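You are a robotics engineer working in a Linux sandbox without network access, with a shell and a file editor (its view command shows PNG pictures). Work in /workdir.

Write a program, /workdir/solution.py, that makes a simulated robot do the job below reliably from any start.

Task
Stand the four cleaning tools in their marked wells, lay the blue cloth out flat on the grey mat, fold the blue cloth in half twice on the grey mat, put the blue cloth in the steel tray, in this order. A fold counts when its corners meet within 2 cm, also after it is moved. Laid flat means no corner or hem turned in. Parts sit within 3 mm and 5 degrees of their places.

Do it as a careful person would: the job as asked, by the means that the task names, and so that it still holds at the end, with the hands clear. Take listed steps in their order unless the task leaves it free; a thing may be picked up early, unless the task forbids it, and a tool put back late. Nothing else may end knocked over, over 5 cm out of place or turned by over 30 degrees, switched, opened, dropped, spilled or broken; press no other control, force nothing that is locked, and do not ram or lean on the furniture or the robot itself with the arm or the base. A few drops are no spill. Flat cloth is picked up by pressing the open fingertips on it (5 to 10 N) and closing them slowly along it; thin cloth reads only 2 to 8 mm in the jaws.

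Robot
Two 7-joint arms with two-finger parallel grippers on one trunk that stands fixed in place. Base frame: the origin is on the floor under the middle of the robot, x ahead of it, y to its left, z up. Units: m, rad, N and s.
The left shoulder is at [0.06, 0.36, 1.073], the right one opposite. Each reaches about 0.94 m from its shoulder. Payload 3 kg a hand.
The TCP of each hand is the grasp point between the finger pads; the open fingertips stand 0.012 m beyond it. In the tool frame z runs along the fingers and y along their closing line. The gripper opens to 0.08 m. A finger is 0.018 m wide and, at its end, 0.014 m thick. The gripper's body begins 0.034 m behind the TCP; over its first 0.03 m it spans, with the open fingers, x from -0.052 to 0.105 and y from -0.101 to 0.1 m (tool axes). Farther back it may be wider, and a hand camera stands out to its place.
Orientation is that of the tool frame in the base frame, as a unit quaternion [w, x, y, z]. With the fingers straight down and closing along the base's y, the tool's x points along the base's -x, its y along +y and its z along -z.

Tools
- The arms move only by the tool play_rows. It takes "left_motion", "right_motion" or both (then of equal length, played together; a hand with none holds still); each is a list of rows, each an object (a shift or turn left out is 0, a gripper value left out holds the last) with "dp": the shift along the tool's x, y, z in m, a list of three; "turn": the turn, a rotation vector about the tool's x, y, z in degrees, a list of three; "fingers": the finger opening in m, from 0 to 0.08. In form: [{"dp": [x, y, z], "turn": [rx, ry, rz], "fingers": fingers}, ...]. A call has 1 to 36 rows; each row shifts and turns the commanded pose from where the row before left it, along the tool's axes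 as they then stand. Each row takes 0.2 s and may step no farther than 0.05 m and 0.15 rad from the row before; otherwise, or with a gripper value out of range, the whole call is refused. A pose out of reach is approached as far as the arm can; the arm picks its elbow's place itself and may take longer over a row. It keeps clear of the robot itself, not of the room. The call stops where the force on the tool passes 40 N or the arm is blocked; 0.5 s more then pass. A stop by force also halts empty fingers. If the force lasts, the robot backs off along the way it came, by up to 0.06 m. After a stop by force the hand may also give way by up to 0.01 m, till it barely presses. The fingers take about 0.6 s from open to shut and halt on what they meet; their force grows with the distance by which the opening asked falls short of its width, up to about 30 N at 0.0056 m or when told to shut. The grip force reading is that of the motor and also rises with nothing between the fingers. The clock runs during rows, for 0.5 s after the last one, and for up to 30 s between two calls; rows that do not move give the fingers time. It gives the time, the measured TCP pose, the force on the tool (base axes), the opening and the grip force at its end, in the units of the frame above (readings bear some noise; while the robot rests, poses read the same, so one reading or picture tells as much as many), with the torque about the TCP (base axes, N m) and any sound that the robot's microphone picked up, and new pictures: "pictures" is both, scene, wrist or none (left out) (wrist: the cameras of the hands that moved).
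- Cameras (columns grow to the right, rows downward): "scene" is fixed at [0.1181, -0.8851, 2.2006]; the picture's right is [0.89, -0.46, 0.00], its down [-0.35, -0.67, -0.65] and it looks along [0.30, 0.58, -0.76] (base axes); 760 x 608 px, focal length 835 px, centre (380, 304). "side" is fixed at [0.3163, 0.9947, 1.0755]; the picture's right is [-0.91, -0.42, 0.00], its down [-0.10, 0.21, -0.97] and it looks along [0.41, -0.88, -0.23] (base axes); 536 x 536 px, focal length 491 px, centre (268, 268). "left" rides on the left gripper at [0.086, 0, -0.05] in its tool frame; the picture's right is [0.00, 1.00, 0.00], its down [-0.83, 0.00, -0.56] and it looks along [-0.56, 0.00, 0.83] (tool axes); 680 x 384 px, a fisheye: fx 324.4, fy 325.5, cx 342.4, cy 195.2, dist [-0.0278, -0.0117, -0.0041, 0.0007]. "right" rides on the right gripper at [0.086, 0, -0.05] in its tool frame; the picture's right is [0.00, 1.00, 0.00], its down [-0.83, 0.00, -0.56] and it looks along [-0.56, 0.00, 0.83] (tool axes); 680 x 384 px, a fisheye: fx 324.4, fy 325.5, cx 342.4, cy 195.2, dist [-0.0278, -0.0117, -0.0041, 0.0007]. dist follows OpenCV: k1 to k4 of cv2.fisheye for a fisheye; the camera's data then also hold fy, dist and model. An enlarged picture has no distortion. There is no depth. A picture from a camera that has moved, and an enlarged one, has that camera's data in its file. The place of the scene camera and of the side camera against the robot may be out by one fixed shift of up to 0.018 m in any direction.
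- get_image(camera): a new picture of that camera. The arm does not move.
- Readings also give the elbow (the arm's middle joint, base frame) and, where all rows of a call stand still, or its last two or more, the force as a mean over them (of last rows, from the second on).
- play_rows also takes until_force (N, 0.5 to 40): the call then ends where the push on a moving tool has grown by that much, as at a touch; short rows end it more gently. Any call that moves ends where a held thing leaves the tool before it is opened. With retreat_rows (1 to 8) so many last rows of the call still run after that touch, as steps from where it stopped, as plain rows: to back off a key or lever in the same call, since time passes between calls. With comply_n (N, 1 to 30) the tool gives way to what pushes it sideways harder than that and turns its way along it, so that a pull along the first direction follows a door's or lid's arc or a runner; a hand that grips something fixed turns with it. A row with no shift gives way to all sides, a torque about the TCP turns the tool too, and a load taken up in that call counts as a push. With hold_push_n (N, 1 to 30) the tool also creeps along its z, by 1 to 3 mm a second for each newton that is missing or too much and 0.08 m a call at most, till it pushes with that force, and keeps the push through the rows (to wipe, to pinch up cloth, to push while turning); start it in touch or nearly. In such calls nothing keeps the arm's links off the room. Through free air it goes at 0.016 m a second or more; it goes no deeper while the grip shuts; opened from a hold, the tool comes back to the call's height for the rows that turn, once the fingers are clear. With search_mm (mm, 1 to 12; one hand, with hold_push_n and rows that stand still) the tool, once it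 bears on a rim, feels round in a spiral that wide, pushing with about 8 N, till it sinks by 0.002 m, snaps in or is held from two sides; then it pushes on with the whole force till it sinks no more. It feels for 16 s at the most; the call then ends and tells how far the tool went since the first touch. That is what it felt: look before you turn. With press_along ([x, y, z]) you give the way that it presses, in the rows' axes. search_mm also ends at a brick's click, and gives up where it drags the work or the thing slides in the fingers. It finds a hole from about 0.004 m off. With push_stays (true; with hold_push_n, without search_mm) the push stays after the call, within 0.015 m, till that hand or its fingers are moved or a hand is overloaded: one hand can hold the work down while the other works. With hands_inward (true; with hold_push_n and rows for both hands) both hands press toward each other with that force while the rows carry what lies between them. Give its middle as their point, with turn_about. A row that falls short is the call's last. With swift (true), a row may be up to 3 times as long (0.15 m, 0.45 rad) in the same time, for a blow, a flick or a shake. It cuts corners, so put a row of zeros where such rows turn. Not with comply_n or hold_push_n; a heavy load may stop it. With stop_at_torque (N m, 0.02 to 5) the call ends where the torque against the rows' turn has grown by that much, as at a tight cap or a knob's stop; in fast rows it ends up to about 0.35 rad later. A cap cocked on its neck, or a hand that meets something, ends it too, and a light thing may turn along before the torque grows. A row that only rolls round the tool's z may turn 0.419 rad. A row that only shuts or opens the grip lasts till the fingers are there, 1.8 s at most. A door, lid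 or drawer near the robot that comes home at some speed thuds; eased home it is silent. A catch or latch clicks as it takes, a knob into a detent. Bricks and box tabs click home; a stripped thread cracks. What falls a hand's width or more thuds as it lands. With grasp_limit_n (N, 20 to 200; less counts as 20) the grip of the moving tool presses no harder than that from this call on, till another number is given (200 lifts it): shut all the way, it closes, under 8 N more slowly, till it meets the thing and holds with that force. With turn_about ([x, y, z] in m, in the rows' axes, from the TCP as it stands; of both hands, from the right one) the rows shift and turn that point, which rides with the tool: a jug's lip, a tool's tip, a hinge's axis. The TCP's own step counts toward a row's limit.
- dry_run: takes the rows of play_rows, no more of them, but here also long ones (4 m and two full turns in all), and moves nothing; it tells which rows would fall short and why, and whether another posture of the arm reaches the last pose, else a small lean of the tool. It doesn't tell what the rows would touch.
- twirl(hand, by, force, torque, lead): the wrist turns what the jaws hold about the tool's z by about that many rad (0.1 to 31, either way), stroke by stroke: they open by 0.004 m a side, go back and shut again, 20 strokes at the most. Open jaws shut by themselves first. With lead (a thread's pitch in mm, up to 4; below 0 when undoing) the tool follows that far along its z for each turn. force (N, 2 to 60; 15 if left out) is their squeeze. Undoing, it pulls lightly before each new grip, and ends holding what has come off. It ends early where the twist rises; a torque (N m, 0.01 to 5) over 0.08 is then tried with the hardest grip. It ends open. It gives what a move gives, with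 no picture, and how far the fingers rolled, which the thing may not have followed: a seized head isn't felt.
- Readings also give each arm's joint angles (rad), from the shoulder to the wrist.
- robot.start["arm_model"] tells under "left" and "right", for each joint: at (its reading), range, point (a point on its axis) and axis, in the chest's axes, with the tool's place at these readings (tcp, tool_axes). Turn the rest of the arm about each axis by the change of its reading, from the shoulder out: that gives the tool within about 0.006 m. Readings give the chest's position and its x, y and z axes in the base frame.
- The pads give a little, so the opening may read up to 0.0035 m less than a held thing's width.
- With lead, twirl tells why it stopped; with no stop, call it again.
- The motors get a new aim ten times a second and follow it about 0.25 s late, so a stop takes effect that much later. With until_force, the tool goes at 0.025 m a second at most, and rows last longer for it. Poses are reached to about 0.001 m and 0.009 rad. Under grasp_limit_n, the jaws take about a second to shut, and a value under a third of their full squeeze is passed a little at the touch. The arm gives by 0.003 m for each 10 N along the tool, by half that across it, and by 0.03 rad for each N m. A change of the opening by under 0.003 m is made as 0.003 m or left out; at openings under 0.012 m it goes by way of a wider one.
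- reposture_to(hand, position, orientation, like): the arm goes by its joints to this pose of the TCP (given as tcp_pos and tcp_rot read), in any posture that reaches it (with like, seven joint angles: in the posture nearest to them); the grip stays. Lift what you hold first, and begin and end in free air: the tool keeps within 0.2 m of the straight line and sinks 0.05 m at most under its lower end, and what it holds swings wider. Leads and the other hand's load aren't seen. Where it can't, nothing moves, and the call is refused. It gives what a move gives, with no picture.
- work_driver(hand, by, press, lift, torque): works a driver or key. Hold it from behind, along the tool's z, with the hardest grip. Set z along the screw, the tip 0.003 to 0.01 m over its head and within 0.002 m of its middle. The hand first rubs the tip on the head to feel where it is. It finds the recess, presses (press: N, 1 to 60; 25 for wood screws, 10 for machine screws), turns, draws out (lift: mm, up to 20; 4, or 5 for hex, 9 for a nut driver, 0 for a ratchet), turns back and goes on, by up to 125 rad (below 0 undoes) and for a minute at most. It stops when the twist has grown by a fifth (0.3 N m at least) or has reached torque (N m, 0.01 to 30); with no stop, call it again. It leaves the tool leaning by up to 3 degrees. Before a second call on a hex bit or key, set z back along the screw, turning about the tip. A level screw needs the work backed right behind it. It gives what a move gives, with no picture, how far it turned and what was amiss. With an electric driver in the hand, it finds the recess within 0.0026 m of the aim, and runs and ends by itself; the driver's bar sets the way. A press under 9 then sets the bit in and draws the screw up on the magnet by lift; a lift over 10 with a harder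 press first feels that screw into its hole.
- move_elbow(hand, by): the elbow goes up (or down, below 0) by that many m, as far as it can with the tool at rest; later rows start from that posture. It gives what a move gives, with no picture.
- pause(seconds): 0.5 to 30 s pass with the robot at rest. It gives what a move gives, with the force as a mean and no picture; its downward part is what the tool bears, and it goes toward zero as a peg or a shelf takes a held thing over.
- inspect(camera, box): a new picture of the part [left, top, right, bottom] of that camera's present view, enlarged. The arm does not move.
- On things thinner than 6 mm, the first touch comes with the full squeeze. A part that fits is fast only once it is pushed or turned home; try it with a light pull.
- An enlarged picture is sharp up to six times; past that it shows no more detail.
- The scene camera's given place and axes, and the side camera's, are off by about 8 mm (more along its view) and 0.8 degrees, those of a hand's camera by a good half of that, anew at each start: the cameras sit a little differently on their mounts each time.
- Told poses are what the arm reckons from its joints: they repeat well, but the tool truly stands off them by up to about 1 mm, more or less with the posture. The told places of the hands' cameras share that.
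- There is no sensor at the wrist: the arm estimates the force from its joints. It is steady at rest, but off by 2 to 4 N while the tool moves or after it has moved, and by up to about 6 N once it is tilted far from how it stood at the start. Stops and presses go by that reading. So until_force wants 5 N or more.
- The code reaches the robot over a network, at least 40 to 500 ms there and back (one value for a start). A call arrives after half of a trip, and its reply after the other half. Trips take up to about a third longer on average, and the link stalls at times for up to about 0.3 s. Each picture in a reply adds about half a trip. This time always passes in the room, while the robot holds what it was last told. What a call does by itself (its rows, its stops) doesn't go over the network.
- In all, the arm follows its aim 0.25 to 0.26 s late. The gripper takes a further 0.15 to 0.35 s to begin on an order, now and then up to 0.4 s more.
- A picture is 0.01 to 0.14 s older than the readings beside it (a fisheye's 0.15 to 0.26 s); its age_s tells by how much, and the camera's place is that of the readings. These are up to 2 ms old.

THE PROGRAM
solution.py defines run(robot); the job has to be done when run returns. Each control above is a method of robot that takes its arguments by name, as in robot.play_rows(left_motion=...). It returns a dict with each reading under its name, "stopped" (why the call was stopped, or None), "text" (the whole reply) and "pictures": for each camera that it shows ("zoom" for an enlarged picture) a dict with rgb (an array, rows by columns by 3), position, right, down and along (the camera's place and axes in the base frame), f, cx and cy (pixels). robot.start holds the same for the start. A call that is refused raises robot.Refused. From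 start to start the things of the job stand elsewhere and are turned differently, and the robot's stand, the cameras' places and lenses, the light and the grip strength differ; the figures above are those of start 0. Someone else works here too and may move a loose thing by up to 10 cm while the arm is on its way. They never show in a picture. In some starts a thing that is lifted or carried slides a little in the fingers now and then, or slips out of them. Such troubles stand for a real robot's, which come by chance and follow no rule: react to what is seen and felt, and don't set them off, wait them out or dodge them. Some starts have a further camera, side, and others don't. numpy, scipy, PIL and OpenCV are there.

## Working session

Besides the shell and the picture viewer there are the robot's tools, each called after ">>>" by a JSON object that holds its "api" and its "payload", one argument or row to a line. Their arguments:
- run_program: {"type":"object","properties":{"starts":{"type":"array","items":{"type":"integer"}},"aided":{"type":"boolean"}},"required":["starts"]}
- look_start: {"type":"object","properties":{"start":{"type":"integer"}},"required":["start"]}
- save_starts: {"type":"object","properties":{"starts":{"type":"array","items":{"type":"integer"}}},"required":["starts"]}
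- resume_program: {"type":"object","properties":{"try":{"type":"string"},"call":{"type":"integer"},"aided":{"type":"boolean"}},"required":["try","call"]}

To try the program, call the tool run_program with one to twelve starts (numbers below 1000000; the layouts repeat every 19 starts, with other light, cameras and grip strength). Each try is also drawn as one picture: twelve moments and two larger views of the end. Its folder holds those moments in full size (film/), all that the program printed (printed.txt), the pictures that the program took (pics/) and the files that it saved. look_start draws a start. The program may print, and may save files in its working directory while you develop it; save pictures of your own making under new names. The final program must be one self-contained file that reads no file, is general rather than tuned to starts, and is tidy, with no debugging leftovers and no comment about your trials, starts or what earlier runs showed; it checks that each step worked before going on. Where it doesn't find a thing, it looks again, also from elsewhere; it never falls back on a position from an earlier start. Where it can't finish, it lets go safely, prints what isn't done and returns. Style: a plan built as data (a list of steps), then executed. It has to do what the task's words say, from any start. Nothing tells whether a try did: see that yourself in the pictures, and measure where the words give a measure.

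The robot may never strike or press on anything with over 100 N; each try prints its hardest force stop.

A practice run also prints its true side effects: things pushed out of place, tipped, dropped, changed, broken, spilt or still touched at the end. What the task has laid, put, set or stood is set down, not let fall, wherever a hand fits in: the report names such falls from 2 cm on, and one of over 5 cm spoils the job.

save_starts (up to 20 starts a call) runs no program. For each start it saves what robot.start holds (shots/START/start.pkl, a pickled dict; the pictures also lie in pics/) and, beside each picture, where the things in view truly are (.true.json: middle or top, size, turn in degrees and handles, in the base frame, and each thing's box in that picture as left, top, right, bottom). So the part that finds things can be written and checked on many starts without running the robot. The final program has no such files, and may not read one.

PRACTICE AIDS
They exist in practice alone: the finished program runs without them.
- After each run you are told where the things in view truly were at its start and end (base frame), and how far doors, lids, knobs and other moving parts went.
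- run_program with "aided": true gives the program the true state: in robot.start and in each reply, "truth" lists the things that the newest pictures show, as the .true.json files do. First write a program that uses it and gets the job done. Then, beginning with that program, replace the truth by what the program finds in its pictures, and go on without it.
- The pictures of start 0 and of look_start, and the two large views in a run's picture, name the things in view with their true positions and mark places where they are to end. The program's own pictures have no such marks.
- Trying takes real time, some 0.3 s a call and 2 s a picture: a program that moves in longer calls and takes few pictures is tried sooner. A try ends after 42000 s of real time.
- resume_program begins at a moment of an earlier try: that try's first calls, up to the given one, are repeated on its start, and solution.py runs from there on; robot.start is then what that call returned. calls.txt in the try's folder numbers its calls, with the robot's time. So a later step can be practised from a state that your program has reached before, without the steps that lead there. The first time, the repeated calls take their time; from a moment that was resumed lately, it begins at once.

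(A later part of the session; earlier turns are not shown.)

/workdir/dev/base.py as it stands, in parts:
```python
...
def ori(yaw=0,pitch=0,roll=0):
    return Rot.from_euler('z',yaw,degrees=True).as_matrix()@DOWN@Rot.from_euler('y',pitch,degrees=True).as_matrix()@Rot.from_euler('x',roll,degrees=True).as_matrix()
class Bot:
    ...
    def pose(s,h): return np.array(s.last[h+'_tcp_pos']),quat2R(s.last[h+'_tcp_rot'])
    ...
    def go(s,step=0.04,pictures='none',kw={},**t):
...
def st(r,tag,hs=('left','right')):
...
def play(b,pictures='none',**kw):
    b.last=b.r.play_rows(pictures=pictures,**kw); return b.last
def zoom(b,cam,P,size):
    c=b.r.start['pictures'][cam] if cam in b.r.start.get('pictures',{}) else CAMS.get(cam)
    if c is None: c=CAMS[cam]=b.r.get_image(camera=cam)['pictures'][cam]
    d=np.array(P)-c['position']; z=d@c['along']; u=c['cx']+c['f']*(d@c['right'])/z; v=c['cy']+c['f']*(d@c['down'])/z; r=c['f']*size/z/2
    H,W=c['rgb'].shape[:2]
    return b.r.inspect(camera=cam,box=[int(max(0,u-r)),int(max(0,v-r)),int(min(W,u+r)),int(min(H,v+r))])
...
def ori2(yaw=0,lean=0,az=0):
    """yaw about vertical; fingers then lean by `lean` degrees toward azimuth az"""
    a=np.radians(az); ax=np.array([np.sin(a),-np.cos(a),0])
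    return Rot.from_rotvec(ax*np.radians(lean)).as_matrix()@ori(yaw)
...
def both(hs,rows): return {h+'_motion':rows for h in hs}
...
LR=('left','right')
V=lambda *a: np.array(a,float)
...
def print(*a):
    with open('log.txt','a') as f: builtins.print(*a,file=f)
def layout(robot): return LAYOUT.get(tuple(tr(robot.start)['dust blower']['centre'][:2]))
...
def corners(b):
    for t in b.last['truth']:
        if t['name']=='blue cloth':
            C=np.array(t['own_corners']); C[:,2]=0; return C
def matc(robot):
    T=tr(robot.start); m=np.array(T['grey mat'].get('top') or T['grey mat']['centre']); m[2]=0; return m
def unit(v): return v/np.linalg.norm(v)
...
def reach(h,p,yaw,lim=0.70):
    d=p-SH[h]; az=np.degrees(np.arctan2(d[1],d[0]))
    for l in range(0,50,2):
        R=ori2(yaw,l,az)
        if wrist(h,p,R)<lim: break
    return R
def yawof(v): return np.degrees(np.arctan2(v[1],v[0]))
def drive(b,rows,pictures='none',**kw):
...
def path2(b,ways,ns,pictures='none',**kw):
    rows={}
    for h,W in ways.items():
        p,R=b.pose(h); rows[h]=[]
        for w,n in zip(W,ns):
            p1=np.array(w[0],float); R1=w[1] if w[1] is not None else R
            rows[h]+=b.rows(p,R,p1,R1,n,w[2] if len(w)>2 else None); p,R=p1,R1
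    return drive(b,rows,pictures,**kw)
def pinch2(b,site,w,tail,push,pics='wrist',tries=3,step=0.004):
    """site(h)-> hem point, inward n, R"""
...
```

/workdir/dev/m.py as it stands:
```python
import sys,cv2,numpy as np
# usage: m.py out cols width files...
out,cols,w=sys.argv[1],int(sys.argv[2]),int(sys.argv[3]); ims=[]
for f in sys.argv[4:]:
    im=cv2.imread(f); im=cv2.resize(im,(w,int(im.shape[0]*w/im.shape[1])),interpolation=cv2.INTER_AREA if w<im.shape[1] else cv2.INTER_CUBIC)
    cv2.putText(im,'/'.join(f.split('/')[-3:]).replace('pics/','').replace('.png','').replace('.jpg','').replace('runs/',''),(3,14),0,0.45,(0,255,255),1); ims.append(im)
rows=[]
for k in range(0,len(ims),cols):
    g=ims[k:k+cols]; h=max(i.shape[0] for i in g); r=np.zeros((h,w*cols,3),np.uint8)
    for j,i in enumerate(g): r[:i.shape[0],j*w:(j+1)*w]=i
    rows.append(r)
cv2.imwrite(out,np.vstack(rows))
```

>>> {"api": "resume_program", "payload": {
  "try": "007_start3",
  "call": 28,
  "aided": true
}}

```text
start 3: the program ran to its end; ended at 82 s after 27 calls; force stops 0; side effects: none; picture: runs/008_start3/film.png
truly, at the start (base frame, m): dust blower middle [0.575, 0.518, 0.797], turned 129.0 degrees; dropper bottle middle [0.842, 0.517, 0.785], turned 152.0 degrees; swab tube middle [0.763, 0.512, 0.789], turned -84.0 degrees; lens brush middle [0.635, 0.493, 0.791], turned -96.0 degrees; blue cloth middle [0.601, -0.191, 0.746], its own corners [[0.514, -0.286, 0.741], [0.659, -0.353, 0.741], [0.609, -0.109, 0.749], [0.559, -0.026, 0.741]], 51% lying open; grey mat top [0.718, 0.165, 0.742], turned -90.0 degrees; steel tray top [0.863, -0.16, 0.744], turned -90.0 degrees; steel tray middle [0.863, -0.16, 0.752], turned -90.0 degrees
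truly, at the end (base frame, m): dust blower middle [0.575, 0.518, 0.797], turned 129.0 degrees; dropper bottle middle [0.842, 0.517, 0.785], turned 152.0 degrees; swab tube middle [0.763, 0.512, 0.789], turned -84.0 degrees; lens brush middle [0.635, 0.493, 0.791], turned -96.0 degrees; blue cloth middle [0.679, 0.14, 0.744], its own corners [[0.737, -0.003, 0.752], [0.729, -0.003, 0.743], [0.751, 0.269, 0.743], [0.732, 0.266, 0.756]], 51% lying open; grey mat top [0.718, 0.165, 0.742], turned -90.0 degrees; steel tray top [0.863, -0.16, 0.744], turned -90.0 degrees; steel tray middle [0.863, -0.16, 0.752], turned -90.0 degrees; leaflet middle [1.028, 0.242, 0.873], turned -82.0 degrees; thumb nut middle [0.718, 0.698, 0.746], turned 90.0 degrees
```

```bash
cd /workdir; cut -c1-520 runs/008_start3/log.txt; ls runs/008_start3/pics | tail -12
```

```text
[{'name': 'blue cloth', 'centre': [0.679, 0.14, 0.745], 'corners': [[0.61, 0.005, 0.756], [0.732, -0.002, 0.758], [0.748, 0.27, 0.743], [0.622, 0.282, 0.756]], 'top_z': 0.758, 'own_corners': [[0.732, -0.002, 0.758], [0.731, -0.002, 0.743], [0.748, 0.27, 0.743], [0.736, 0.269, 0.757]], 'lies_open': 0.49}]
[432s t=68.3] press: l p[0.7295, 0.2606, 0.7561] F[-1.4, -1.6, 14.0] o0.0 g29.3 r p[0.7253, 0.0069, 0.7558] F[-1.5, -1.1, 15.1] o0.0 g31.4
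     cloth [[0.74, -0.003, 0.743], [0.73, -0.002, 0.742], [0.752, 0.268, 0.742], [0.727, 0.263, 0.743]] 0.51 0.757
[445s t=70.4] up: l p[0.7271, 0.2612, 0.8514] F[0.5, -0.4, 0.3] o0.0 g29.1 r p[0.7235, 0.0059, 0.8509] F[-0.4, -0.1, -0.4] o0.0 g31.9
     cloth [[0.737, -0.003, 0.752], [0.729, -0.003, 0.743], [0.751, 0.269, 0.743], [0.732, 0.266, 0.756]] 0.51 0.757
[466s t=80.3] waited: l p[0.7271, 0.2612, 0.8514] F[0.4, -0.3, 0.3] o0.0 g29.4 r p[0.7235, 0.0059, 0.8508] F[-0.4, -0.1, -0.4] o0.0 g31.0
     cloth [[0.737, -0.003, 0.752], [0.729, -0.003, 0.743], [0.751, 0.269, 0.743], [0.732, 0.266, 0.756]] 0.51 0.757
gap 0.12 lean 0 near left: left hand would fall short: row 9 (row 9: the arm would meet the other arm; short by 0.013 m and 0.07 rad; another posture of the arm reaches the last pose) | right hand would fall short: row 28, 29, 30, 31, 32, 33, 34, 35, 36 (row 28: the arm is stretched; short by 0.021 m and 0.0 rad; no clear posture reaches the last pose from here)
gap 0.12 lean 0 near right: right hand would fall short: row 35, 36 (row 35: the arm is stretched; short by 0.007 m and 0.0 rad; no clear posture reaches the last pose from here; it does with the tool turned by [0.367, -0.367, 0.0] rad about the base axes)
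gap 0.12 lean 10 near left: left hand would fall short: row 9 (row 9: the arm would meet the other arm; short by 0.014 m and 0.087 rad; another posture of the arm reaches the last pose) | right hand would fall short: row 10, 25, 26, 27, 28, 29, 30, 31, 32, 33, 34, 35, 36 (row 10: the arm would meet the other arm; short by 0.002 m and 0.07 rad; no clear posture reaches the last pose from here)
gap 0.12 lean 10 near right: every row is in reach
gap 0.12 lean 20 near left: left hand would fall short: row 11, 12 (row 11: the arm would meet the other arm; short by 0.021 m and 0.122 rad; another posture of the arm reaches the last pose) | right hand would fall short: row 9, 10, 11, 12, 21, 23, 25, 26, 27, 28, 29, 30, 31, 32, 33, 34, 35, 36 (row 9: the arm is stretched; short by 0.003 m and 0.07 rad; no clear posture reaches the last pose from here)
gap 0.12 lean 20 near right: left hand would fall short: row 12, 23 (row 12: the arm is stretched; short by 0.021 m and 0.122 rad; another posture of the arm reaches the last pose)
gap 0.1 lean 0 near left: left hand would fall short: row 9, 10, 11 (row 9: the arm would meet the other arm; short by 0.011 m and 0.07 rad; another posture of the arm reaches the last pose) | right hand would fall short: row 28, 29, 30, 31, 32, 33, 34, 35, 36 (row 28: the arm is stretched; short by 0.006 m and 0.0 rad; no clear posture reaches the last pose from here)
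gap 0.1 lean 0 near right: right hand would fall short: row 35, 36 (row 35: the arm is stretched; short by 0.017 m and 0.0 rad; no clear posture reaches the last pose from here)
gap 0.1 lean 10 near left: left hand would fall short: row 9 (row 9: the arm would meet the other arm; short by 0.013 m and 0.07 rad; another posture of the arm reaches the last pose) | right hand would fall short: row 25, 26, 27, 28, 29, 30, 31, 32, 33, 34, 35, 36 (row 25: the arm is stretched; short by 0.006 m and 0.0 rad; no clear posture reaches the last pose from here)
gap 0.1 lean 10 near right: right hand would fall short: row 36 (row 36: the arm is stretched; short by 0.006 m and 0.0 rad; no clear posture reaches the last pose from here; it does with the tool turned by [0.367, -0.367, 0.07] rad about the base axes)
gap 0.1 lean 20 near left: left hand would fall short: row 10, 11 (row 10: the arm would meet the other arm; short by 0.014 m and 0.087 rad; another posture of the arm reaches the last pose) | right hand would fall short: row 10, 11, 12, 21, 24, 25, 26, 27, 28, 29, 30, 31, 32, 33, 34, 35, 36 (row 10: the arm is stretched; short by 0.003 m and 0.105 rad; no clear posture reaches the last pose from here)
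gap 0.1 lean 20 near right: left hand would fall short: row 12 (row 12: the arm would meet the other arm; short by 0.017 m and 0.105 rad; another posture of the arm reaches the last pose)
gap 0.08 lean 0 near left: left hand would fall short: row 9, 10, 11 (row 9: the arm would meet the other arm; short by 0.021 m and 0.122 rad; another posture of the arm reaches the last pose) | right hand would fall short: row 10, 29, 30, 31, 32, 33, 34, 35, 36 (row 10: the arm would meet the other arm; short by 0.002 m and 0.07 rad; no clear posture reaches the last pose from here)
gap 0.08 lean 0 near right: left hand would fall short: row 9, 10, 11, 12 (row 9: the arm would meet the other arm; short by 0.018 m and 0.105 rad; another posture of the arm reaches the last pose) | right hand would fall short: row 11, 12, 35, 36 (row 11: the arm would meet the other arm; short by 0.004 m and 0.07 rad; no clear posture reaches the last pose from here)
gap 0.08 lean 10 near left: left hand would fall short: row 9, 10 (row 9: the arm would meet the other arm; short by 0.011 m and 0.07 rad; another posture of the arm reaches the last pose) | right hand would fall short: row 26, 27, 28, 29, 30, 31, 32, 33, 34, 35, 36 (row 26: the arm is stretched; short by 0.009 m and 0.0 rad; no clear posture reaches the last pose from here)
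gap 0.08 lean 10 near right: right hand would fall short: row 36 (row 36: the arm is stretched; short by 0.015 m and 0.0 rad; no clear posture reaches the last pose from here)
gap 0.08 lean 20 near left: left hand would fall short: row 9, 10, 11 (row 9: the arm would meet the other arm; short by 0.01 m and 0.052 rad; another posture of the arm reaches the last pose) | right hand would fall short: row 11, 12, 22, 25, 26, 27, 28, 29, 30, 31, 32, 33, 34, 35, 36 (row 11: the arm would meet the other arm; short by 0.003 m and 0.105 rad; no clear posture reaches the last pose from here)
gap 0.08 lean 20 near right: left hand would fall short: row 12 (row 12: the arm would meet the other arm; short by 0.017 m and 0.105 rad; another posture of the arm reaches the last pose) | right hand would fall short: row 33, 35 (row 33: the arm would meet the other arm; short by 0.013 m and 0.0 rad; another posture of the arm reaches the last pose)
041_right.json
041_right.png
043_left.json
043_left.png
043_right.json
043_right.png
044_side.json
044_side.png
045_zoom.json
045_zoom.png
048_right.json
048_right.png
```

```bash
cd /workdir; cat > dev/base2.py <<'EOF'
def cl(b): return [t for t in b.last['truth'] if t['name']=='blue cloth'][0]
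def gaps(b,tag):
    C=np.array(cl(b)['own_corners']); d=lambda i,j:(round(1000*np.linalg.norm((C[i]-C[j])[:2])),round(1000*np.linalg.norm(C[i]-C[j])))
    print('GAPS',tag,'01',d(0,1),'32',d(3,2),'max',max(d(i,j)[0] for i in range(4) for j in range(i)),max(d(i,j)[1] for i in range(4) for j in range(i)),'z',C[:,2].tolist(),'open',cl(b)['lies_open'],'top',cl(b)['top_z'],cl(b)['corners'])
def layflat(b,w=0.04,tail=-0.003,push=8,inset=0.014):
    robot=b.r; C=corners(b); m=matc(robot)
    e=unit(C[3]-C[0]); n=np.array([e[1],-e[0],0]); yaw=yawof(e)-90
    Rr=ori(yaw+90); Rl=ori(yaw-90)
    q,d=C[2]+0.02*n,0.07*n
    b.go(right=(q+0.9*Z,Rr,0.0),left=(V(m[0]-0.2,m[1],1.0),Rl,w))
    b.go(right=(q+0.758*Z,Rr))
    play(b,right_motion=[{}]*4,hold_push_n=5)
    drive(b,{'right':[{'dp':(Rr.T@d/7).tolist()}]*7},hold_push_n=5)
    b.go(right=(q+d+0.81*Z,Rr,w),step=0.02)
    def site(h):
        if h is None: return LR
        C=corners(b); e=unit(C[3]-C[0]); n=np.array([e[1],-e[0],0]); s=1 if h=='left' else -1
        return C[3 if s>0 else 0]-s*(0.014 if h=='left' else inset)*e,n,ori(yawof(e)-90-90*s)
    b.go(**{h:(site(h)[0]+0.82*Z,site(h)[2]) for h in LR})
    G=pinch2(b,site,w,tail,push,pics='none' if 0 else 'wrist')
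    if not G: return
    pr,pl=G['right'][0],G['left'][0]
    d=np.linalg.norm(pr-pl)/2; y=m[1]-0.02
    path2(b,{'right':[(pr+0.8*Z,Rr),(pr+0.03*n+1.04*Z,Rr)],'left':[(pl+0.8*Z,Rl),(pl+0.03*n+1.04*Z,Rl)]},[3,9])
    if min(b.last[h+'_opening'] for h in LR)<0.0005: return
    Rr=ori(90);Rl=ori(-90); used=w+tail
    x=m[0]+0.115; x1=m[0]-0.17+used; z0=0.754+0.265-used
    W={'right':[],'left':[]}
    for (xx,zz) in [(m[0]-0.1,1.04),(x,z0+0.035),(x,z0),(x-0.08,z0-0.07),(x-0.16,z0-0.145),(x1+0.025,0.782),(x1,0.759)]:
        for h,s in(('right',-1),('left',1)):
            p=V(xx,y+s*d,zz); W[h].append((p,reach(h,p,-90*s)))
    path2(b,W,[9,8,1,4,4,4,3])
    Rs={'right':Rr,'left':Rl}
    play(b,**both(LR,[{}]*4),hold_push_n=5); k=int(w/0.005)
    drive(b,{h:[{'dp':(Rs[h].T@V(-0.003,0,0)).tolist(),'fingers':0.005*(i+1)} for i in range(k)]+[{}] for h in LR},hold_push_n=5)
    st(path2(b,{h:[(b.pose(h)[0]+0.03*Z,None),(b.pose(h)[0]+0.15*Z,None)] for h in LR},[2,3],'wrist'),'FLAT')
    return True
def release(b,hs,u,mode):
    """u: direction of the lay"""
    if mode=='iron':
        play(b,**both(hs,[{}]*4),hold_push_n=5)
        drive(b,{h:[{'dp':(b.pose(h)[1].T@(0.003*u)).tolist(),'fingers':0.005*(i+1)} for i in range(8)]+[{}] for h in hs},hold_push_n=5)
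    elif mode=='push':
        drive(b,{h:[{'fingers':0.05}] for h in hs})
        path2(b,{h:[(b.pose(h)[0]+0.004*Z,None),(b.pose(h)[0]+0.004*Z+0.045*u,None)] for h in hs},[1,4])
    else: drive(b,{h:[{'fingers':0.04}] for h in hs})
    return path2(b,{h:[(b.pose(h)[0]+0.03*Z,None),(b.pose(h)[0]+0.17*Z,None)] for h in hs},[2,4],'wrist')
EOF
cat dev/base.py dev/base2.py > solution.py; cat >> solution.py <<'EOF'
def run(robot):
    b=Bot(robot); L=layout(robot); m=matc(robot)
    w,rel,two={0:(.04,'free',0),3:(.04,'iron',1),5:(.04,'push',0),7:(.034,'iron',0),1:(.04,'push',1),4:(.034,'free',1)}[L]; print('var',w,rel,two)
    if not layflat(b): return
    X=V(1,0,0);Y=V(0,1,0)
    C=corners(b)
    def site(h):
        if h is None: return LR
        C=corners(b); e=unit(C[3]+C[2]-C[0]-C[1]); n=np.array([e[1],-e[0],0]); s=1 if h=='left' else -1
        p=((C[3]+C[2])/2 if s>0 else (C[0]+C[1])/2)-s*0.016*e
        return p,n,reach(h,p+0.755*Z,yawof(e)-90-90*s,0.708)
    G=pinch2(b,site,w,-w/2,8)
    if not G: return
    d=np.linalg.norm(G['left'][0]-G['right'][0])/2; y=m[1]-0.02; xe=m[0]-0.03
    W={h:[(G[h][0]+0.79*Z,None),(G[h][0]+0.89*Z,None)] for h in LR}
    st(path2(b,W,[3,6],'wrist'),'hang'); zoom(b,'side',m+0.8*Z,0.45)
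    W={h:[] for h in LR}
    for xx,zz in [(xe-0.17,0.885),(xe-0.14,0.86),(xe-0.025,0.782),(xe,0.759)]:
        for h,s in(('right',-1),('left',1)):
            p=V(xx,y+s*d,zz); W[h].append((p,reach(h,p,-90*s,0.708)))
    st(path2(b,W,[8,3,7,3],'wrist'),'laid1'); zoom(b,'side',m+0.78*Z,0.4)
    release(b,LR,X,rel); gaps(b,'FOLD1'); zoom(b,'side',m+0.78*Z,0.4)
    C=corners(b); A=(C[0]+C[1])/2; B=(C[2]+C[3])/2; e=unit(B-A); n=np.array([e[1],-e[0],0]); yaw=yawof(n)
    wid=0.125; M=(A+B)/2
    if two:
        P={'right':(M+0.016*n,ori2(yaw,8,yaw)),'left':(M+(wid-0.014)*n,ori2(yaw-180,8,yaw+180))}
        b.go(right=(P['right'][0]+0.86*Z-0.08*n,P['right'][1]),left=(P['left'][0]+0.86*Z+0.03*n+0.1*e,P['left'][1]))
        b.go(**{h:(P[h][0]+0.82*Z,P[h][1]) for h in LR})
    else:
        P={'left':(M+wid/2*n,ori(yaw))}
        b.go(right=(V(m[0]-0.15,m[1]-0.35,0.95),ori(90)))
        b.go(left=(P['left'][0]+0.82*Z,P['left'][1]))
    hs=list(P)
    G=pinch2(b,lambda h: hs if h is None else (P[h][0],e,P[h][1]),0.04,-0.02,8)
    if not G: return
    st(path2(b,{h:[(G[h][0]+0.79*Z,None),(G[h][0]+0.895*Z,None)] for h in hs},[3,6],'wrist'),'hang2'); zoom(b,'side',m+0.8*Z,0.45)
    ye=m[1]-0.13
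    W={h:[(V(G[h][0][0],yy,zz),None) for yy,zz in [(ye+0.17,0.89),(ye+0.14,0.865),(ye+0.025,0.784),(ye,0.761)]] for h in hs}
    st(path2(b,W,[6,3,7,3],'wrist'),'laid2'); zoom(b,'side',m+0.78*Z,0.4)
    release(b,hs,-Y,rel); gaps(b,'FOLD2'); zoom(b,'side',m+0.78*Z,0.4)
EOF
```

```text
(no output)
```

>>> {"api": "run_program", "payload": {
  "starts": [0,3,5,7,1,4],
  "aided": true
}}

```text
start 0: the program ran to its end; ended at 97 s after 39 calls; force stops 0; side effects: none; picture: runs/009_start0/film.png
truly, at the start (base frame, m): dust blower middle [0.562, 0.526, 0.797], turned 94.0 degrees; dropper bottle middle [0.863, 0.533, 0.785], turned 16.0 degrees; swab tube middle [0.635, 0.5, 0.789], turned -106.0 degrees; lens brush middle [0.76, 0.489, 0.791], turned -67.0 degrees; blue cloth middle [0.635, -0.203, 0.746], its own corners [[0.568, -0.313, 0.741], [0.723, -0.351, 0.741], [0.626, -0.121, 0.749], [0.561, -0.05, 0.741]], 51% lying open; grey mat top [0.718, 0.165, 0.742], turned -90.0 degrees; steel tray top [0.863, -0.16, 0.744], turned -90.0 degrees
truly, at the end (base frame, m): dust blower middle [0.562, 0.526, 0.797], turned 94.0 degrees; dropper bottle middle [0.863, 0.533, 0.785], turned 16.0 degrees; swab tube middle [0.635, 0.5, 0.789], turned -106.0 degrees; lens brush middle [0.76, 0.489, 0.791], turned -67.0 degrees; blue cloth middle [0.636, 0.112, 0.75], its own corners [[0.559, 0.153, 0.751], [0.696, 0.065, 0.743], [0.646, 0.236, 0.743], [0.546, 0.148, 0.743]], 36% lying open; grey mat top [0.718, 0.165, 0.742], turned -90.0 degrees; steel tray top [0.863, -0.16, 0.744], turned -90.0 degrees; steel tray middle [0.863, -0.16, 0.752], turned -90.0 degrees

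start 3: the program ran to its end; ended at 93 s after 49 calls; force stops 0; side effects: ck cloth is still touched; picture: runs/009_start3/film.png
truly, at the start (base frame, m): dust blower middle [0.575, 0.518, 0.797], turned 129.0 degrees; dropper bottle middle [0.842, 0.517, 0.785], turned 152.0 degrees; swab tube middle [0.763, 0.512, 0.789], turned -84.0 degrees; lens brush middle [0.635, 0.493, 0.791], turned -96.0 degrees; blue cloth middle [0.601, -0.191, 0.746], its own corners [[0.514, -0.286, 0.741], [0.659, -0.353, 0.741], [0.609, -0.109, 0.749], [0.559, -0.026, 0.741]], 51% lying open; grey mat top [0.718, 0.165, 0.742], turned -90.0 degrees; steel tray top [0.863, -0.16, 0.744], turned -90.0 degrees; steel tray middle [0.863, -0.16, 0.752], turned -90.0 degrees
truly, at the end (base frame, m): dust blower middle [0.575, 0.518, 0.797], turned 129.0 degrees; dropper bottle middle [0.842, 0.517, 0.785], turned 152.0 degrees; swab tube middle [0.763, 0.512, 0.789], turned -84.0 degrees; lens brush middle [0.635, 0.493, 0.791], turned -96.0 degrees; blue cloth middle [0.642, 0.15, 0.744], its own corners [[0.587, 0.013, 0.743], [0.591, 0.012, 0.743], [0.587, 0.283, 0.743], [0.586, 0.283, 0.743]], 47% lying open; grey mat top [0.718, 0.165, 0.742], turned -90.0 degrees; steel tray top [0.863, -0.16, 0.744], turned -90.0 degrees; leaflet middle [1.028, 0.242, 0.873], turned -82.0 degrees; steel tray middle [0.863, -0.16, 0.752], turned -90.0 degrees

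start 5: the program ran to its end; ended at 91 s after 42 calls; force stops 0; side effects: none; picture: runs/009_start5/film.png
truly, at the start (base frame, m): dust blower middle [0.397, 0.436, 0.797], turned -87.0 degrees; dropper bottle middle [0.774, 0.473, 0.785], turned 68.0 degrees; swab tube middle [0.562, 0.49, 0.789], turned -58.0 degrees; lens brush middle [0.464, 0.42, 0.791], turned -97.0 degrees; blue cloth middle [0.434, -0.216, 0.746], its own corners [[0.363, -0.328, 0.741], [0.521, -0.365, 0.741], [0.426, -0.135, 0.749], [0.362, -0.062, 0.741]], 51% lying open; grey mat top [0.568, 0.115, 0.742], turned -90.0 degrees; steel tray top [0.713, -0.21, 0.744], turned -90.0 degrees; steel tray middle [0.713, -0.21, 0.752], turned -90.0 degrees
truly, at the end (base frame, m): dust blower middle [0.397, 0.436, 0.797], turned -87.0 degrees; dropper bottle middle [0.774, 0.473, 0.785], turned 68.0 degrees; swab tube middle [0.562, 0.49, 0.789], turned -58.0 degrees; lens brush middle [0.464, 0.42, 0.791], turned -97.0 degrees; blue cloth middle [0.471, 0.022, 0.747], its own corners [[0.384, 0.061, 0.75], [0.416, 0.086, 0.743], [0.408, 0.089, 0.743], [0.407, 0.081, 0.743]], 28% lying open; grey mat top [0.568, 0.115, 0.742], turned -90.0 degrees; steel tray top [0.713, -0.21, 0.744], turned -90.0 degrees; steel tray middle [0.713, -0.21, 0.752], turned -90.0 degrees

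start 7: the program ran to its end; ended at 101 s after 41 calls; force stops 0; side effects: none; picture: runs/009_start7/film.png
truly, at the start (base frame, m): dust blower middle [0.524, 0.376, 0.797], turned -86.0 degrees; dropper bottle middle [0.614, 0.437, 0.785], turned 36.0 degrees; swab tube middle [0.744, 0.397, 0.789], turned -72.0 degrees; lens brush middle [0.681, 0.405, 0.791], turned -58.0 degrees; blue cloth middle [0.537, -0.288, 0.746], its own corners [[0.483, -0.405, 0.741], [0.641, -0.425, 0.741], [0.52, -0.208, 0.749], [0.447, -0.144, 0.741]], 51% lying open; grey mat top [0.618, 0.065, 0.742], turned -90.0 degrees; steel tray top [0.763, -0.26, 0.744], turned -90.0 degrees; steel tray middle [0.763, -0.26, 0.752], turned -90.0 degrees
truly, at the end (base frame, m): dust blower middle [0.524, 0.376, 0.797], turned -86.0 degrees; dropper bottle middle [0.614, 0.437, 0.785], turned 36.0 degrees; swab tube middle [0.744, 0.397, 0.789], turned -72.0 degrees; lens brush middle [0.681, 0.405, 0.791], turned -58.0 degrees; blue cloth middle [0.547, 0.006, 0.749], its own corners [[0.475, 0.052, 0.743], [0.57, -0.057, 0.743], [0.565, 0.133, 0.743], [0.467, 0.049, 0.743]], 34% lying open; grey mat top [0.618, 0.065, 0.742], turned -90.0 degrees; steel tray top [0.763, -0.26, 0.744], turned -90.0 degrees; steel tray middle [0.763, -0.26, 0.752], turned -90.0 degrees

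start 1: the program ran to its end; ended at 117 s after 52 calls; force stops 0; side effects: none; picture: runs/009_start1/film.png
truly, at the start (base frame, m): dust blower middle [0.792, 0.562, 0.797], turned 124.0 degrees; dropper bottle middle [0.695, 0.59, 0.785], turned -121.0 degrees; swab tube middle [0.73, 0.542, 0.789], turned -91.0 degrees; lens brush middle [0.694, 0.522, 0.791], turned -84.0 degrees; blue cloth middle [0.565, -0.153, 0.746], its own corners [[0.492, -0.26, 0.741], [0.644, -0.306, 0.741], [0.561, -0.072, 0.749], [0.501, 0.004, 0.741]], 51% lying open; grey mat top [0.668, 0.215, 0.742], turned -90.0 degrees; steel tray top [0.813, -0.11, 0.744], turned -90.0 degrees; steel tray middle [0.813, -0.11, 0.752], turned -90.0 degrees
truly, at the end (base frame, m): dust blower middle [0.792, 0.562, 0.797], turned 124.0 degrees; dropper bottle middle [0.695, 0.59, 0.785], turned -121.0 degrees; swab tube middle [0.73, 0.542, 0.789], turned -91.0 degrees; lens brush middle [0.694, 0.522, 0.791], turned -84.0 degrees; blue cloth middle [0.592, 0.206, 0.746], its own corners [[0.519, 0.08, 0.743], [0.526, 0.08, 0.743], [0.552, 0.344, 0.743], [0.535, 0.324, 0.743]], 46% lying open; grey mat top [0.668, 0.215, 0.742], turned -90.0 degrees; steel tray top [0.813, -0.11, 0.744], turned -90.0 degrees; steel tray middle [0.813, -0.11, 0.752], turned -90.0 degrees; leaflet middle [0.982, 0.278, 0.873], turned -82.0 degrees

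start 4: the program ran to its end; ended at 104 s after 52 calls; force stops 0; side effects: none; picture: runs/009_start4/film.png
truly, at the start (base frame, m): dust blower middle [0.569, 0.405, 0.797], turned 84.0 degrees; dropper bottle middle [0.563, 0.329, 0.785], turned 33.0 degrees; swab tube middle [0.782, 0.365, 0.789], turned -86.0 degrees; lens brush middle [0.655, 0.413, 0.791], turned -71.0 degrees; blue cloth middle [0.621, -0.301, 0.746], its own corners [[0.561, -0.415, 0.741], [0.718, -0.443, 0.741], [0.607, -0.22, 0.749], [0.539, -0.152, 0.741]], 51% lying open; grey mat top [0.718, 0.065, 0.742], turned -90.0 degrees; steel tray top [0.863, -0.26, 0.744], turned -90.0 degrees; thumb nut middle [0.718, 0.598, 0.746], turned 90.0 degrees; thumb nut middle [0.788, 0.598, 0.746], turned 90.0 degrees
truly, at the end (base frame, m): dust blower middle [0.569, 0.405, 0.797], turned 84.0 degrees; dropper bottle middle [0.563, 0.329, 0.785], turned 33.0 degrees; swab tube middle [0.782, 0.365, 0.789], turned -86.0 degrees; lens brush middle [0.655, 0.413, 0.791], turned -71.0 degrees; blue cloth middle [0.604, 0.087, 0.747], its own corners [[0.554, -0.034, 0.746], [0.557, -0.028, 0.743], [0.582, 0.05, 0.743], [0.57, 0.06, 0.743]], 35% lying open; grey mat top [0.718, 0.065, 0.742], turned -90.0 degrees; steel tray top [0.863, -0.26, 0.744], turned -90.0 degrees; leaflet middle [1.024, 0.209, 0.873], turned -90.0 degrees
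```

```bash
cd /workdir; for s in 0 3 5 7 1 4; do echo == $s; grep -E "var|PINCH|GAPS|STOP|short" runs/009_start$s/log.txt | cut -c1-230; done; python dev/m.py /tmp/a.png 6 300 runs/009_start0/pics/*zoom.png runs/009_start5/pics/*zoom.png runs/009_start7/pics/*zoom.png runs/009_start4/pics/*zoom.png runs/009_start3/pics/*zoom.png runs/009_start1/pics/*zoom.png
```

```text
== 0
var 0.04 free 0
PINCH 0 0.04 -0.003 8 {'left': 0.0062, 'right': 0.002}
PINCH 0 0.04 -0.02 8 {'left': 0.002, 'right': 0.002}
GAPS FOLD1 01 (10, 10) 32 (20, 20) max 285 285 z [0.743, 0.743, 0.743, 0.743] open 0.51 top 0.758 [[0.554, 0.275, 0.743], [0.571, 0.005, 0.743], [0.701, 0.014, 0.752], [0.689, 0.281, 0.744]]
PINCH 0 0.04 -0.02 8 {'left': 0.002}
GAPS FOLD2 01 (163, 163) 32 (133, 133) max 178 178 z [0.751, 0.743, 0.743, 0.743] open 0.36 top 0.777 [[0.546, 0.148, 0.743], [0.563, 0.017, 0.745], [0.732, 0.119, 0.743], [0.646, 0.236, 0.743]]
== 3
var 0.04 iron 1
PINCH 0 0.04 -0.003 8 {'left': 0.002, 'right': 0.0089}
PINCH 0 0.04 -0.02 8 {'left': 0.002, 'right': 0.002}
GAPS FOLD1 01 (5, 5) 32 (1, 1) max 277 277 z [0.743, 0.743, 0.743, 0.743] open 0.51 top 0.755 [[0.57, 0.282, 0.743], [0.572, 0.008, 0.743], [0.703, 0.012, 0.754], [0.701, 0.285, 0.754]]
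[488s t=73.2]   stop: l p[0.689, 0.1867, 0.7685] F[0.6, -1.0, 0.2] o0.0083 g0.0 r p[0.5508, 0.1477, 0.7842] F[0.5, -0.3, 0.5] o0.0073 g0.0 STOP stopped in row 8 (right hand): the arm was blocked (hand on the other arm); the comman
PINCH 0 0.04 -0.02 8 {'right': 0.0, 'left': 0.0}
PINCH 1 0.04 -0.02 8 {'right': 0.0, 'left': 0.002}
PINCH 2 0.04 -0.02 8 {'right': 0.0}
== 5
var 0.04 push 0
PINCH 0 0.04 -0.003 8 {'left': 0.0069, 'right': 0.0023}
PINCH 0 0.04 -0.02 8 {'left': 0.002, 'right': 0.0023}
GAPS FOLD1 01 (5, 5) 32 (1, 1) max 278 278 z [0.743, 0.743, 0.743, 0.743] open 0.5 top 0.755 [[0.419, 0.235, 0.743], [0.415, -0.043, 0.743], [0.547, -0.04, 0.753], [0.546, 0.236, 0.755]]
PINCH 0 0.04 -0.02 8 {'left': 0.0023}
GAPS FOLD2 01 (41, 41) 32 (8, 8) max 41 41 z [0.75, 0.743, 0.743, 0.743] open 0.28 top 0.772 [[0.384, 0.061, 0.75], [0.41, -0.057, 0.75], [0.545, -0.033, 0.755], [0.527, 0.102, 0.761]]
== 7
var 0.034 iron 0
PINCH 0 0.04 -0.003 8 {'left': 0.0078, 'right': 0.0096}
PINCH 0 0.034 -0.017 8 {'left': 0.0015, 'right': 0.0018}
GAPS FOLD1 01 (18, 18) 32 (38, 38) max 295 295 z [0.743, 0.743, 0.743, 0.743] open 0.53 top 0.76 [[0.463, 0.178, 0.743], [0.472, -0.094, 0.743], [0.606, -0.087, 0.751], [0.602, 0.181, 0.76]]
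PINCH 0 0.04 -0.02 8 {'left': 0.0018}
GAPS FOLD2 01 (145, 145) 32 (129, 129) max 190 190 z [0.743, 0.743, 0.743, 0.743] open 0.34 top 0.777 [[0.467, 0.049, 0.743], [0.483, -0.084, 0.745], [0.634, -0.012, 0.743], [0.565, 0.133, 0.743]]
== 1
var 0.04 push 1
PINCH 0 0.04 -0.003 8 {'left': 0.0074, 'right': 0.0023}
PINCH 0 0.04 -0.02 8 {'left': 0.0021, 'right': 0.0021}
GAPS FOLD1 01 (5, 5) 32 (1, 1) max 277 277 z [0.743, 0.743, 0.743, 0.743] open 0.49 top 0.755 [[0.517, 0.335, 0.743], [0.516, 0.058, 0.743], [0.648, 0.062, 0.753], [0.648, 0.337, 0.754]]
[567s t=87.8]   stop: l p[0.6311, 0.2229, 0.7859] F[1.0, 0.6, 0.0] o0.0 g15.2 r p[0.5125, 0.2036, 0.7742] F[2.4, 1.9, -1.0] o0.0 g15.0 STOP stopped in row 9 (right hand): the arm was blocked; the commanded pose is now the measured
PINCH 0 0.04 -0.02 8 {'right': 0.0, 'left': 0.0}
PINCH 1 0.04 -0.02 8 {'right': 0.0018, 'left': 0.0076}
[773s t=108.6]   stop: l p[0.6309, 0.2128, 0.7579] F[0.8, -1.3, 0.0] o0.0018 g17.6 r p[0.5078, 0.209, 0.7583] F[0.5, 0.9, -0.3] o0.0016 g15.7 STOP stopped in row 2 (left hand): the arm was blocked (forearm on the other arm); the c
     ['right hand out of reach, approached as far as the arm can: row 1 (row 1: the arm would meet the other arm; short by 0.014 m and 0.0 rad)', 'the left forearm leant on something, up to 6 N', 'hardest press of base, trunk or a
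     ['right hand out of reach, approached as far as the arm can: row 1 (row 1: the arm would meet the other arm; short by 0.019 m and 0.0 rad)', 'the left forearm leant on something, up to 7 N', 'hardest press of base, trunk or a
GAPS FOLD2 01 (7, 7) 32 (26, 26) max 266 266 z [0.743, 0.743, 0.743, 0.743] open 0.46 top 0.768 [[0.519, 0.08, 0.743], [0.646, 0.079, 0.743], [0.675, 0.322, 0.748], [0.552, 0.344, 0.743]]
== 4
var 0.034 free 1
PINCH 0 0.04 -0.003 8 {'left': 0.0073, 'right': 0.0077}
PINCH 0 0.034 -0.017 8 {'left': 0.0024, 'right': 0.0022}
GAPS FOLD1 01 (6, 7) 32 (2, 2) max 278 278 z [0.746, 0.743, 0.743, 0.743] open 0.49 top 0.755 [[0.567, 0.184, 0.743], [0.566, -0.094, 0.746], [0.699, -0.089, 0.753], [0.693, 0.189, 0.745]]
[557s t=77.7]   stop: l p[0.6862, 0.0896, 0.7636] F[0.1, 0.3, 0.0] o0.0134 g0.0 r p[0.5614, 0.0522, 0.7563] F[0.2, 1.2, 0.3] o0.0161 g0.1 STOP stopped in row 6 (right hand): the arm was blocked (hand on the other arm); the command
[585s t=79.7]   stop: l p[0.6873, 0.0907, 0.7565] F[-1.2, 1.1, 0.9] o0.0088 g0.0 r p[0.5612, 0.0514, 0.7561] F[-0.4, -0.1, 1.8] o0.0066 g0.1 STOP stopped in row 2 (right hand): the held thing left the tool; the commanded pose is n
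PINCH 0 0.04 -0.02 8 {'right': 0.0, 'left': 0.0}
PINCH 1 0.04 -0.02 8 {'right': 0.0018, 'left': 0.002}
[747s t=93.6]   stop: l p[0.6891, 0.0927, 0.7566] F[-0.3, 0.0, 0.9] o0.002 g18.3 r p[0.5642, 0.0544, 0.7561] F[0.4, 0.9, 1.1] o0.0018 g16.9 STOP stopped in row 1 (left hand): the arm was blocked (forearm on the other arm); the com
     ['left hand out of reach, approached as far as the arm can: row 1 (row 1: the arm would meet the other arm; short by 0.011 m and 0.0 rad)', 'right hand out of reach, approached as far as the arm can: row 1 (row 1: the arm wou
[759s t=94.4]   stop: l p[0.6892, 0.0925, 0.7567] F[-0.4, 0.1, 0.5] o0.002 g17.8 r p[0.5641, 0.0542, 0.7562] F[0.6, 0.8, 0.9] o0.0018 g16.4 STOP stopped in row 1 (left hand): the arm was blocked (forearm on the other arm); the com
     ['left hand out of reach, approached as far as the arm can: row 1 (row 1: the arm would meet the other arm; short by 0.011 m and 0.0 rad)', 'right hand out of reach, approached as far as the arm can: row 1 (row 1: the arm wou
[769s t=95.2]   stop: l p[0.6893, 0.0926, 0.7567] F[-0.5, 0.1, 0.5] o0.002 g17.5 r p[0.5642, 0.0543, 0.7562] F[0.8, 0.9, 0.7] o0.0018 g16.9 STOP stopped in row 1 (left hand): the arm was blocked (forearm on the other arm); the com
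     ['left hand out of reach, approached as far as the arm can: row 1 (row 1: the arm would meet the other arm; short by 0.011 m and 0.0 rad)', 'right hand out of reach, approached as far as the arm can: row 1 (row 1: the arm wou
[805s t=98.2]   stop: l p[0.6888, 0.093, 0.862] F[0.7, 0.2, 0.0] o0.002 g18.0 r p[0.5641, 0.0545, 0.8612] F[0.4, 0.1, 0.3] o0.0018 g16.2 STOP stopped in row 2 (left hand): the arm was blocked (arm near the other arm); the commande
     ['right hand out of reach, approached as far as the arm can: row 1 (row 1: the arm would meet the other arm; short by 0.009 m and 0.0 rad)', 'hardest press of base, trunk or arm so far: 39 N', 'stops so far: 10', 'stopped in 
     ['right hand out of reach, approached as far as the arm can: row 1 (row 1: the arm would meet the other arm; short by 0.01 m and 0.0 rad)', 'hardest press of base, trunk or arm so far: 39 N', 'stops so far: 10']
GAPS FOLD2 01 (7, 7) 32 (16, 16) max 95 95 z [0.746, 0.743, 0.743, 0.743] open 0.35 top 0.773 [[0.526, 0.138, 0.754], [0.554, -0.034, 0.746], [0.685, -0.003, 0.75], [0.662, 0.167, 0.752]]
```

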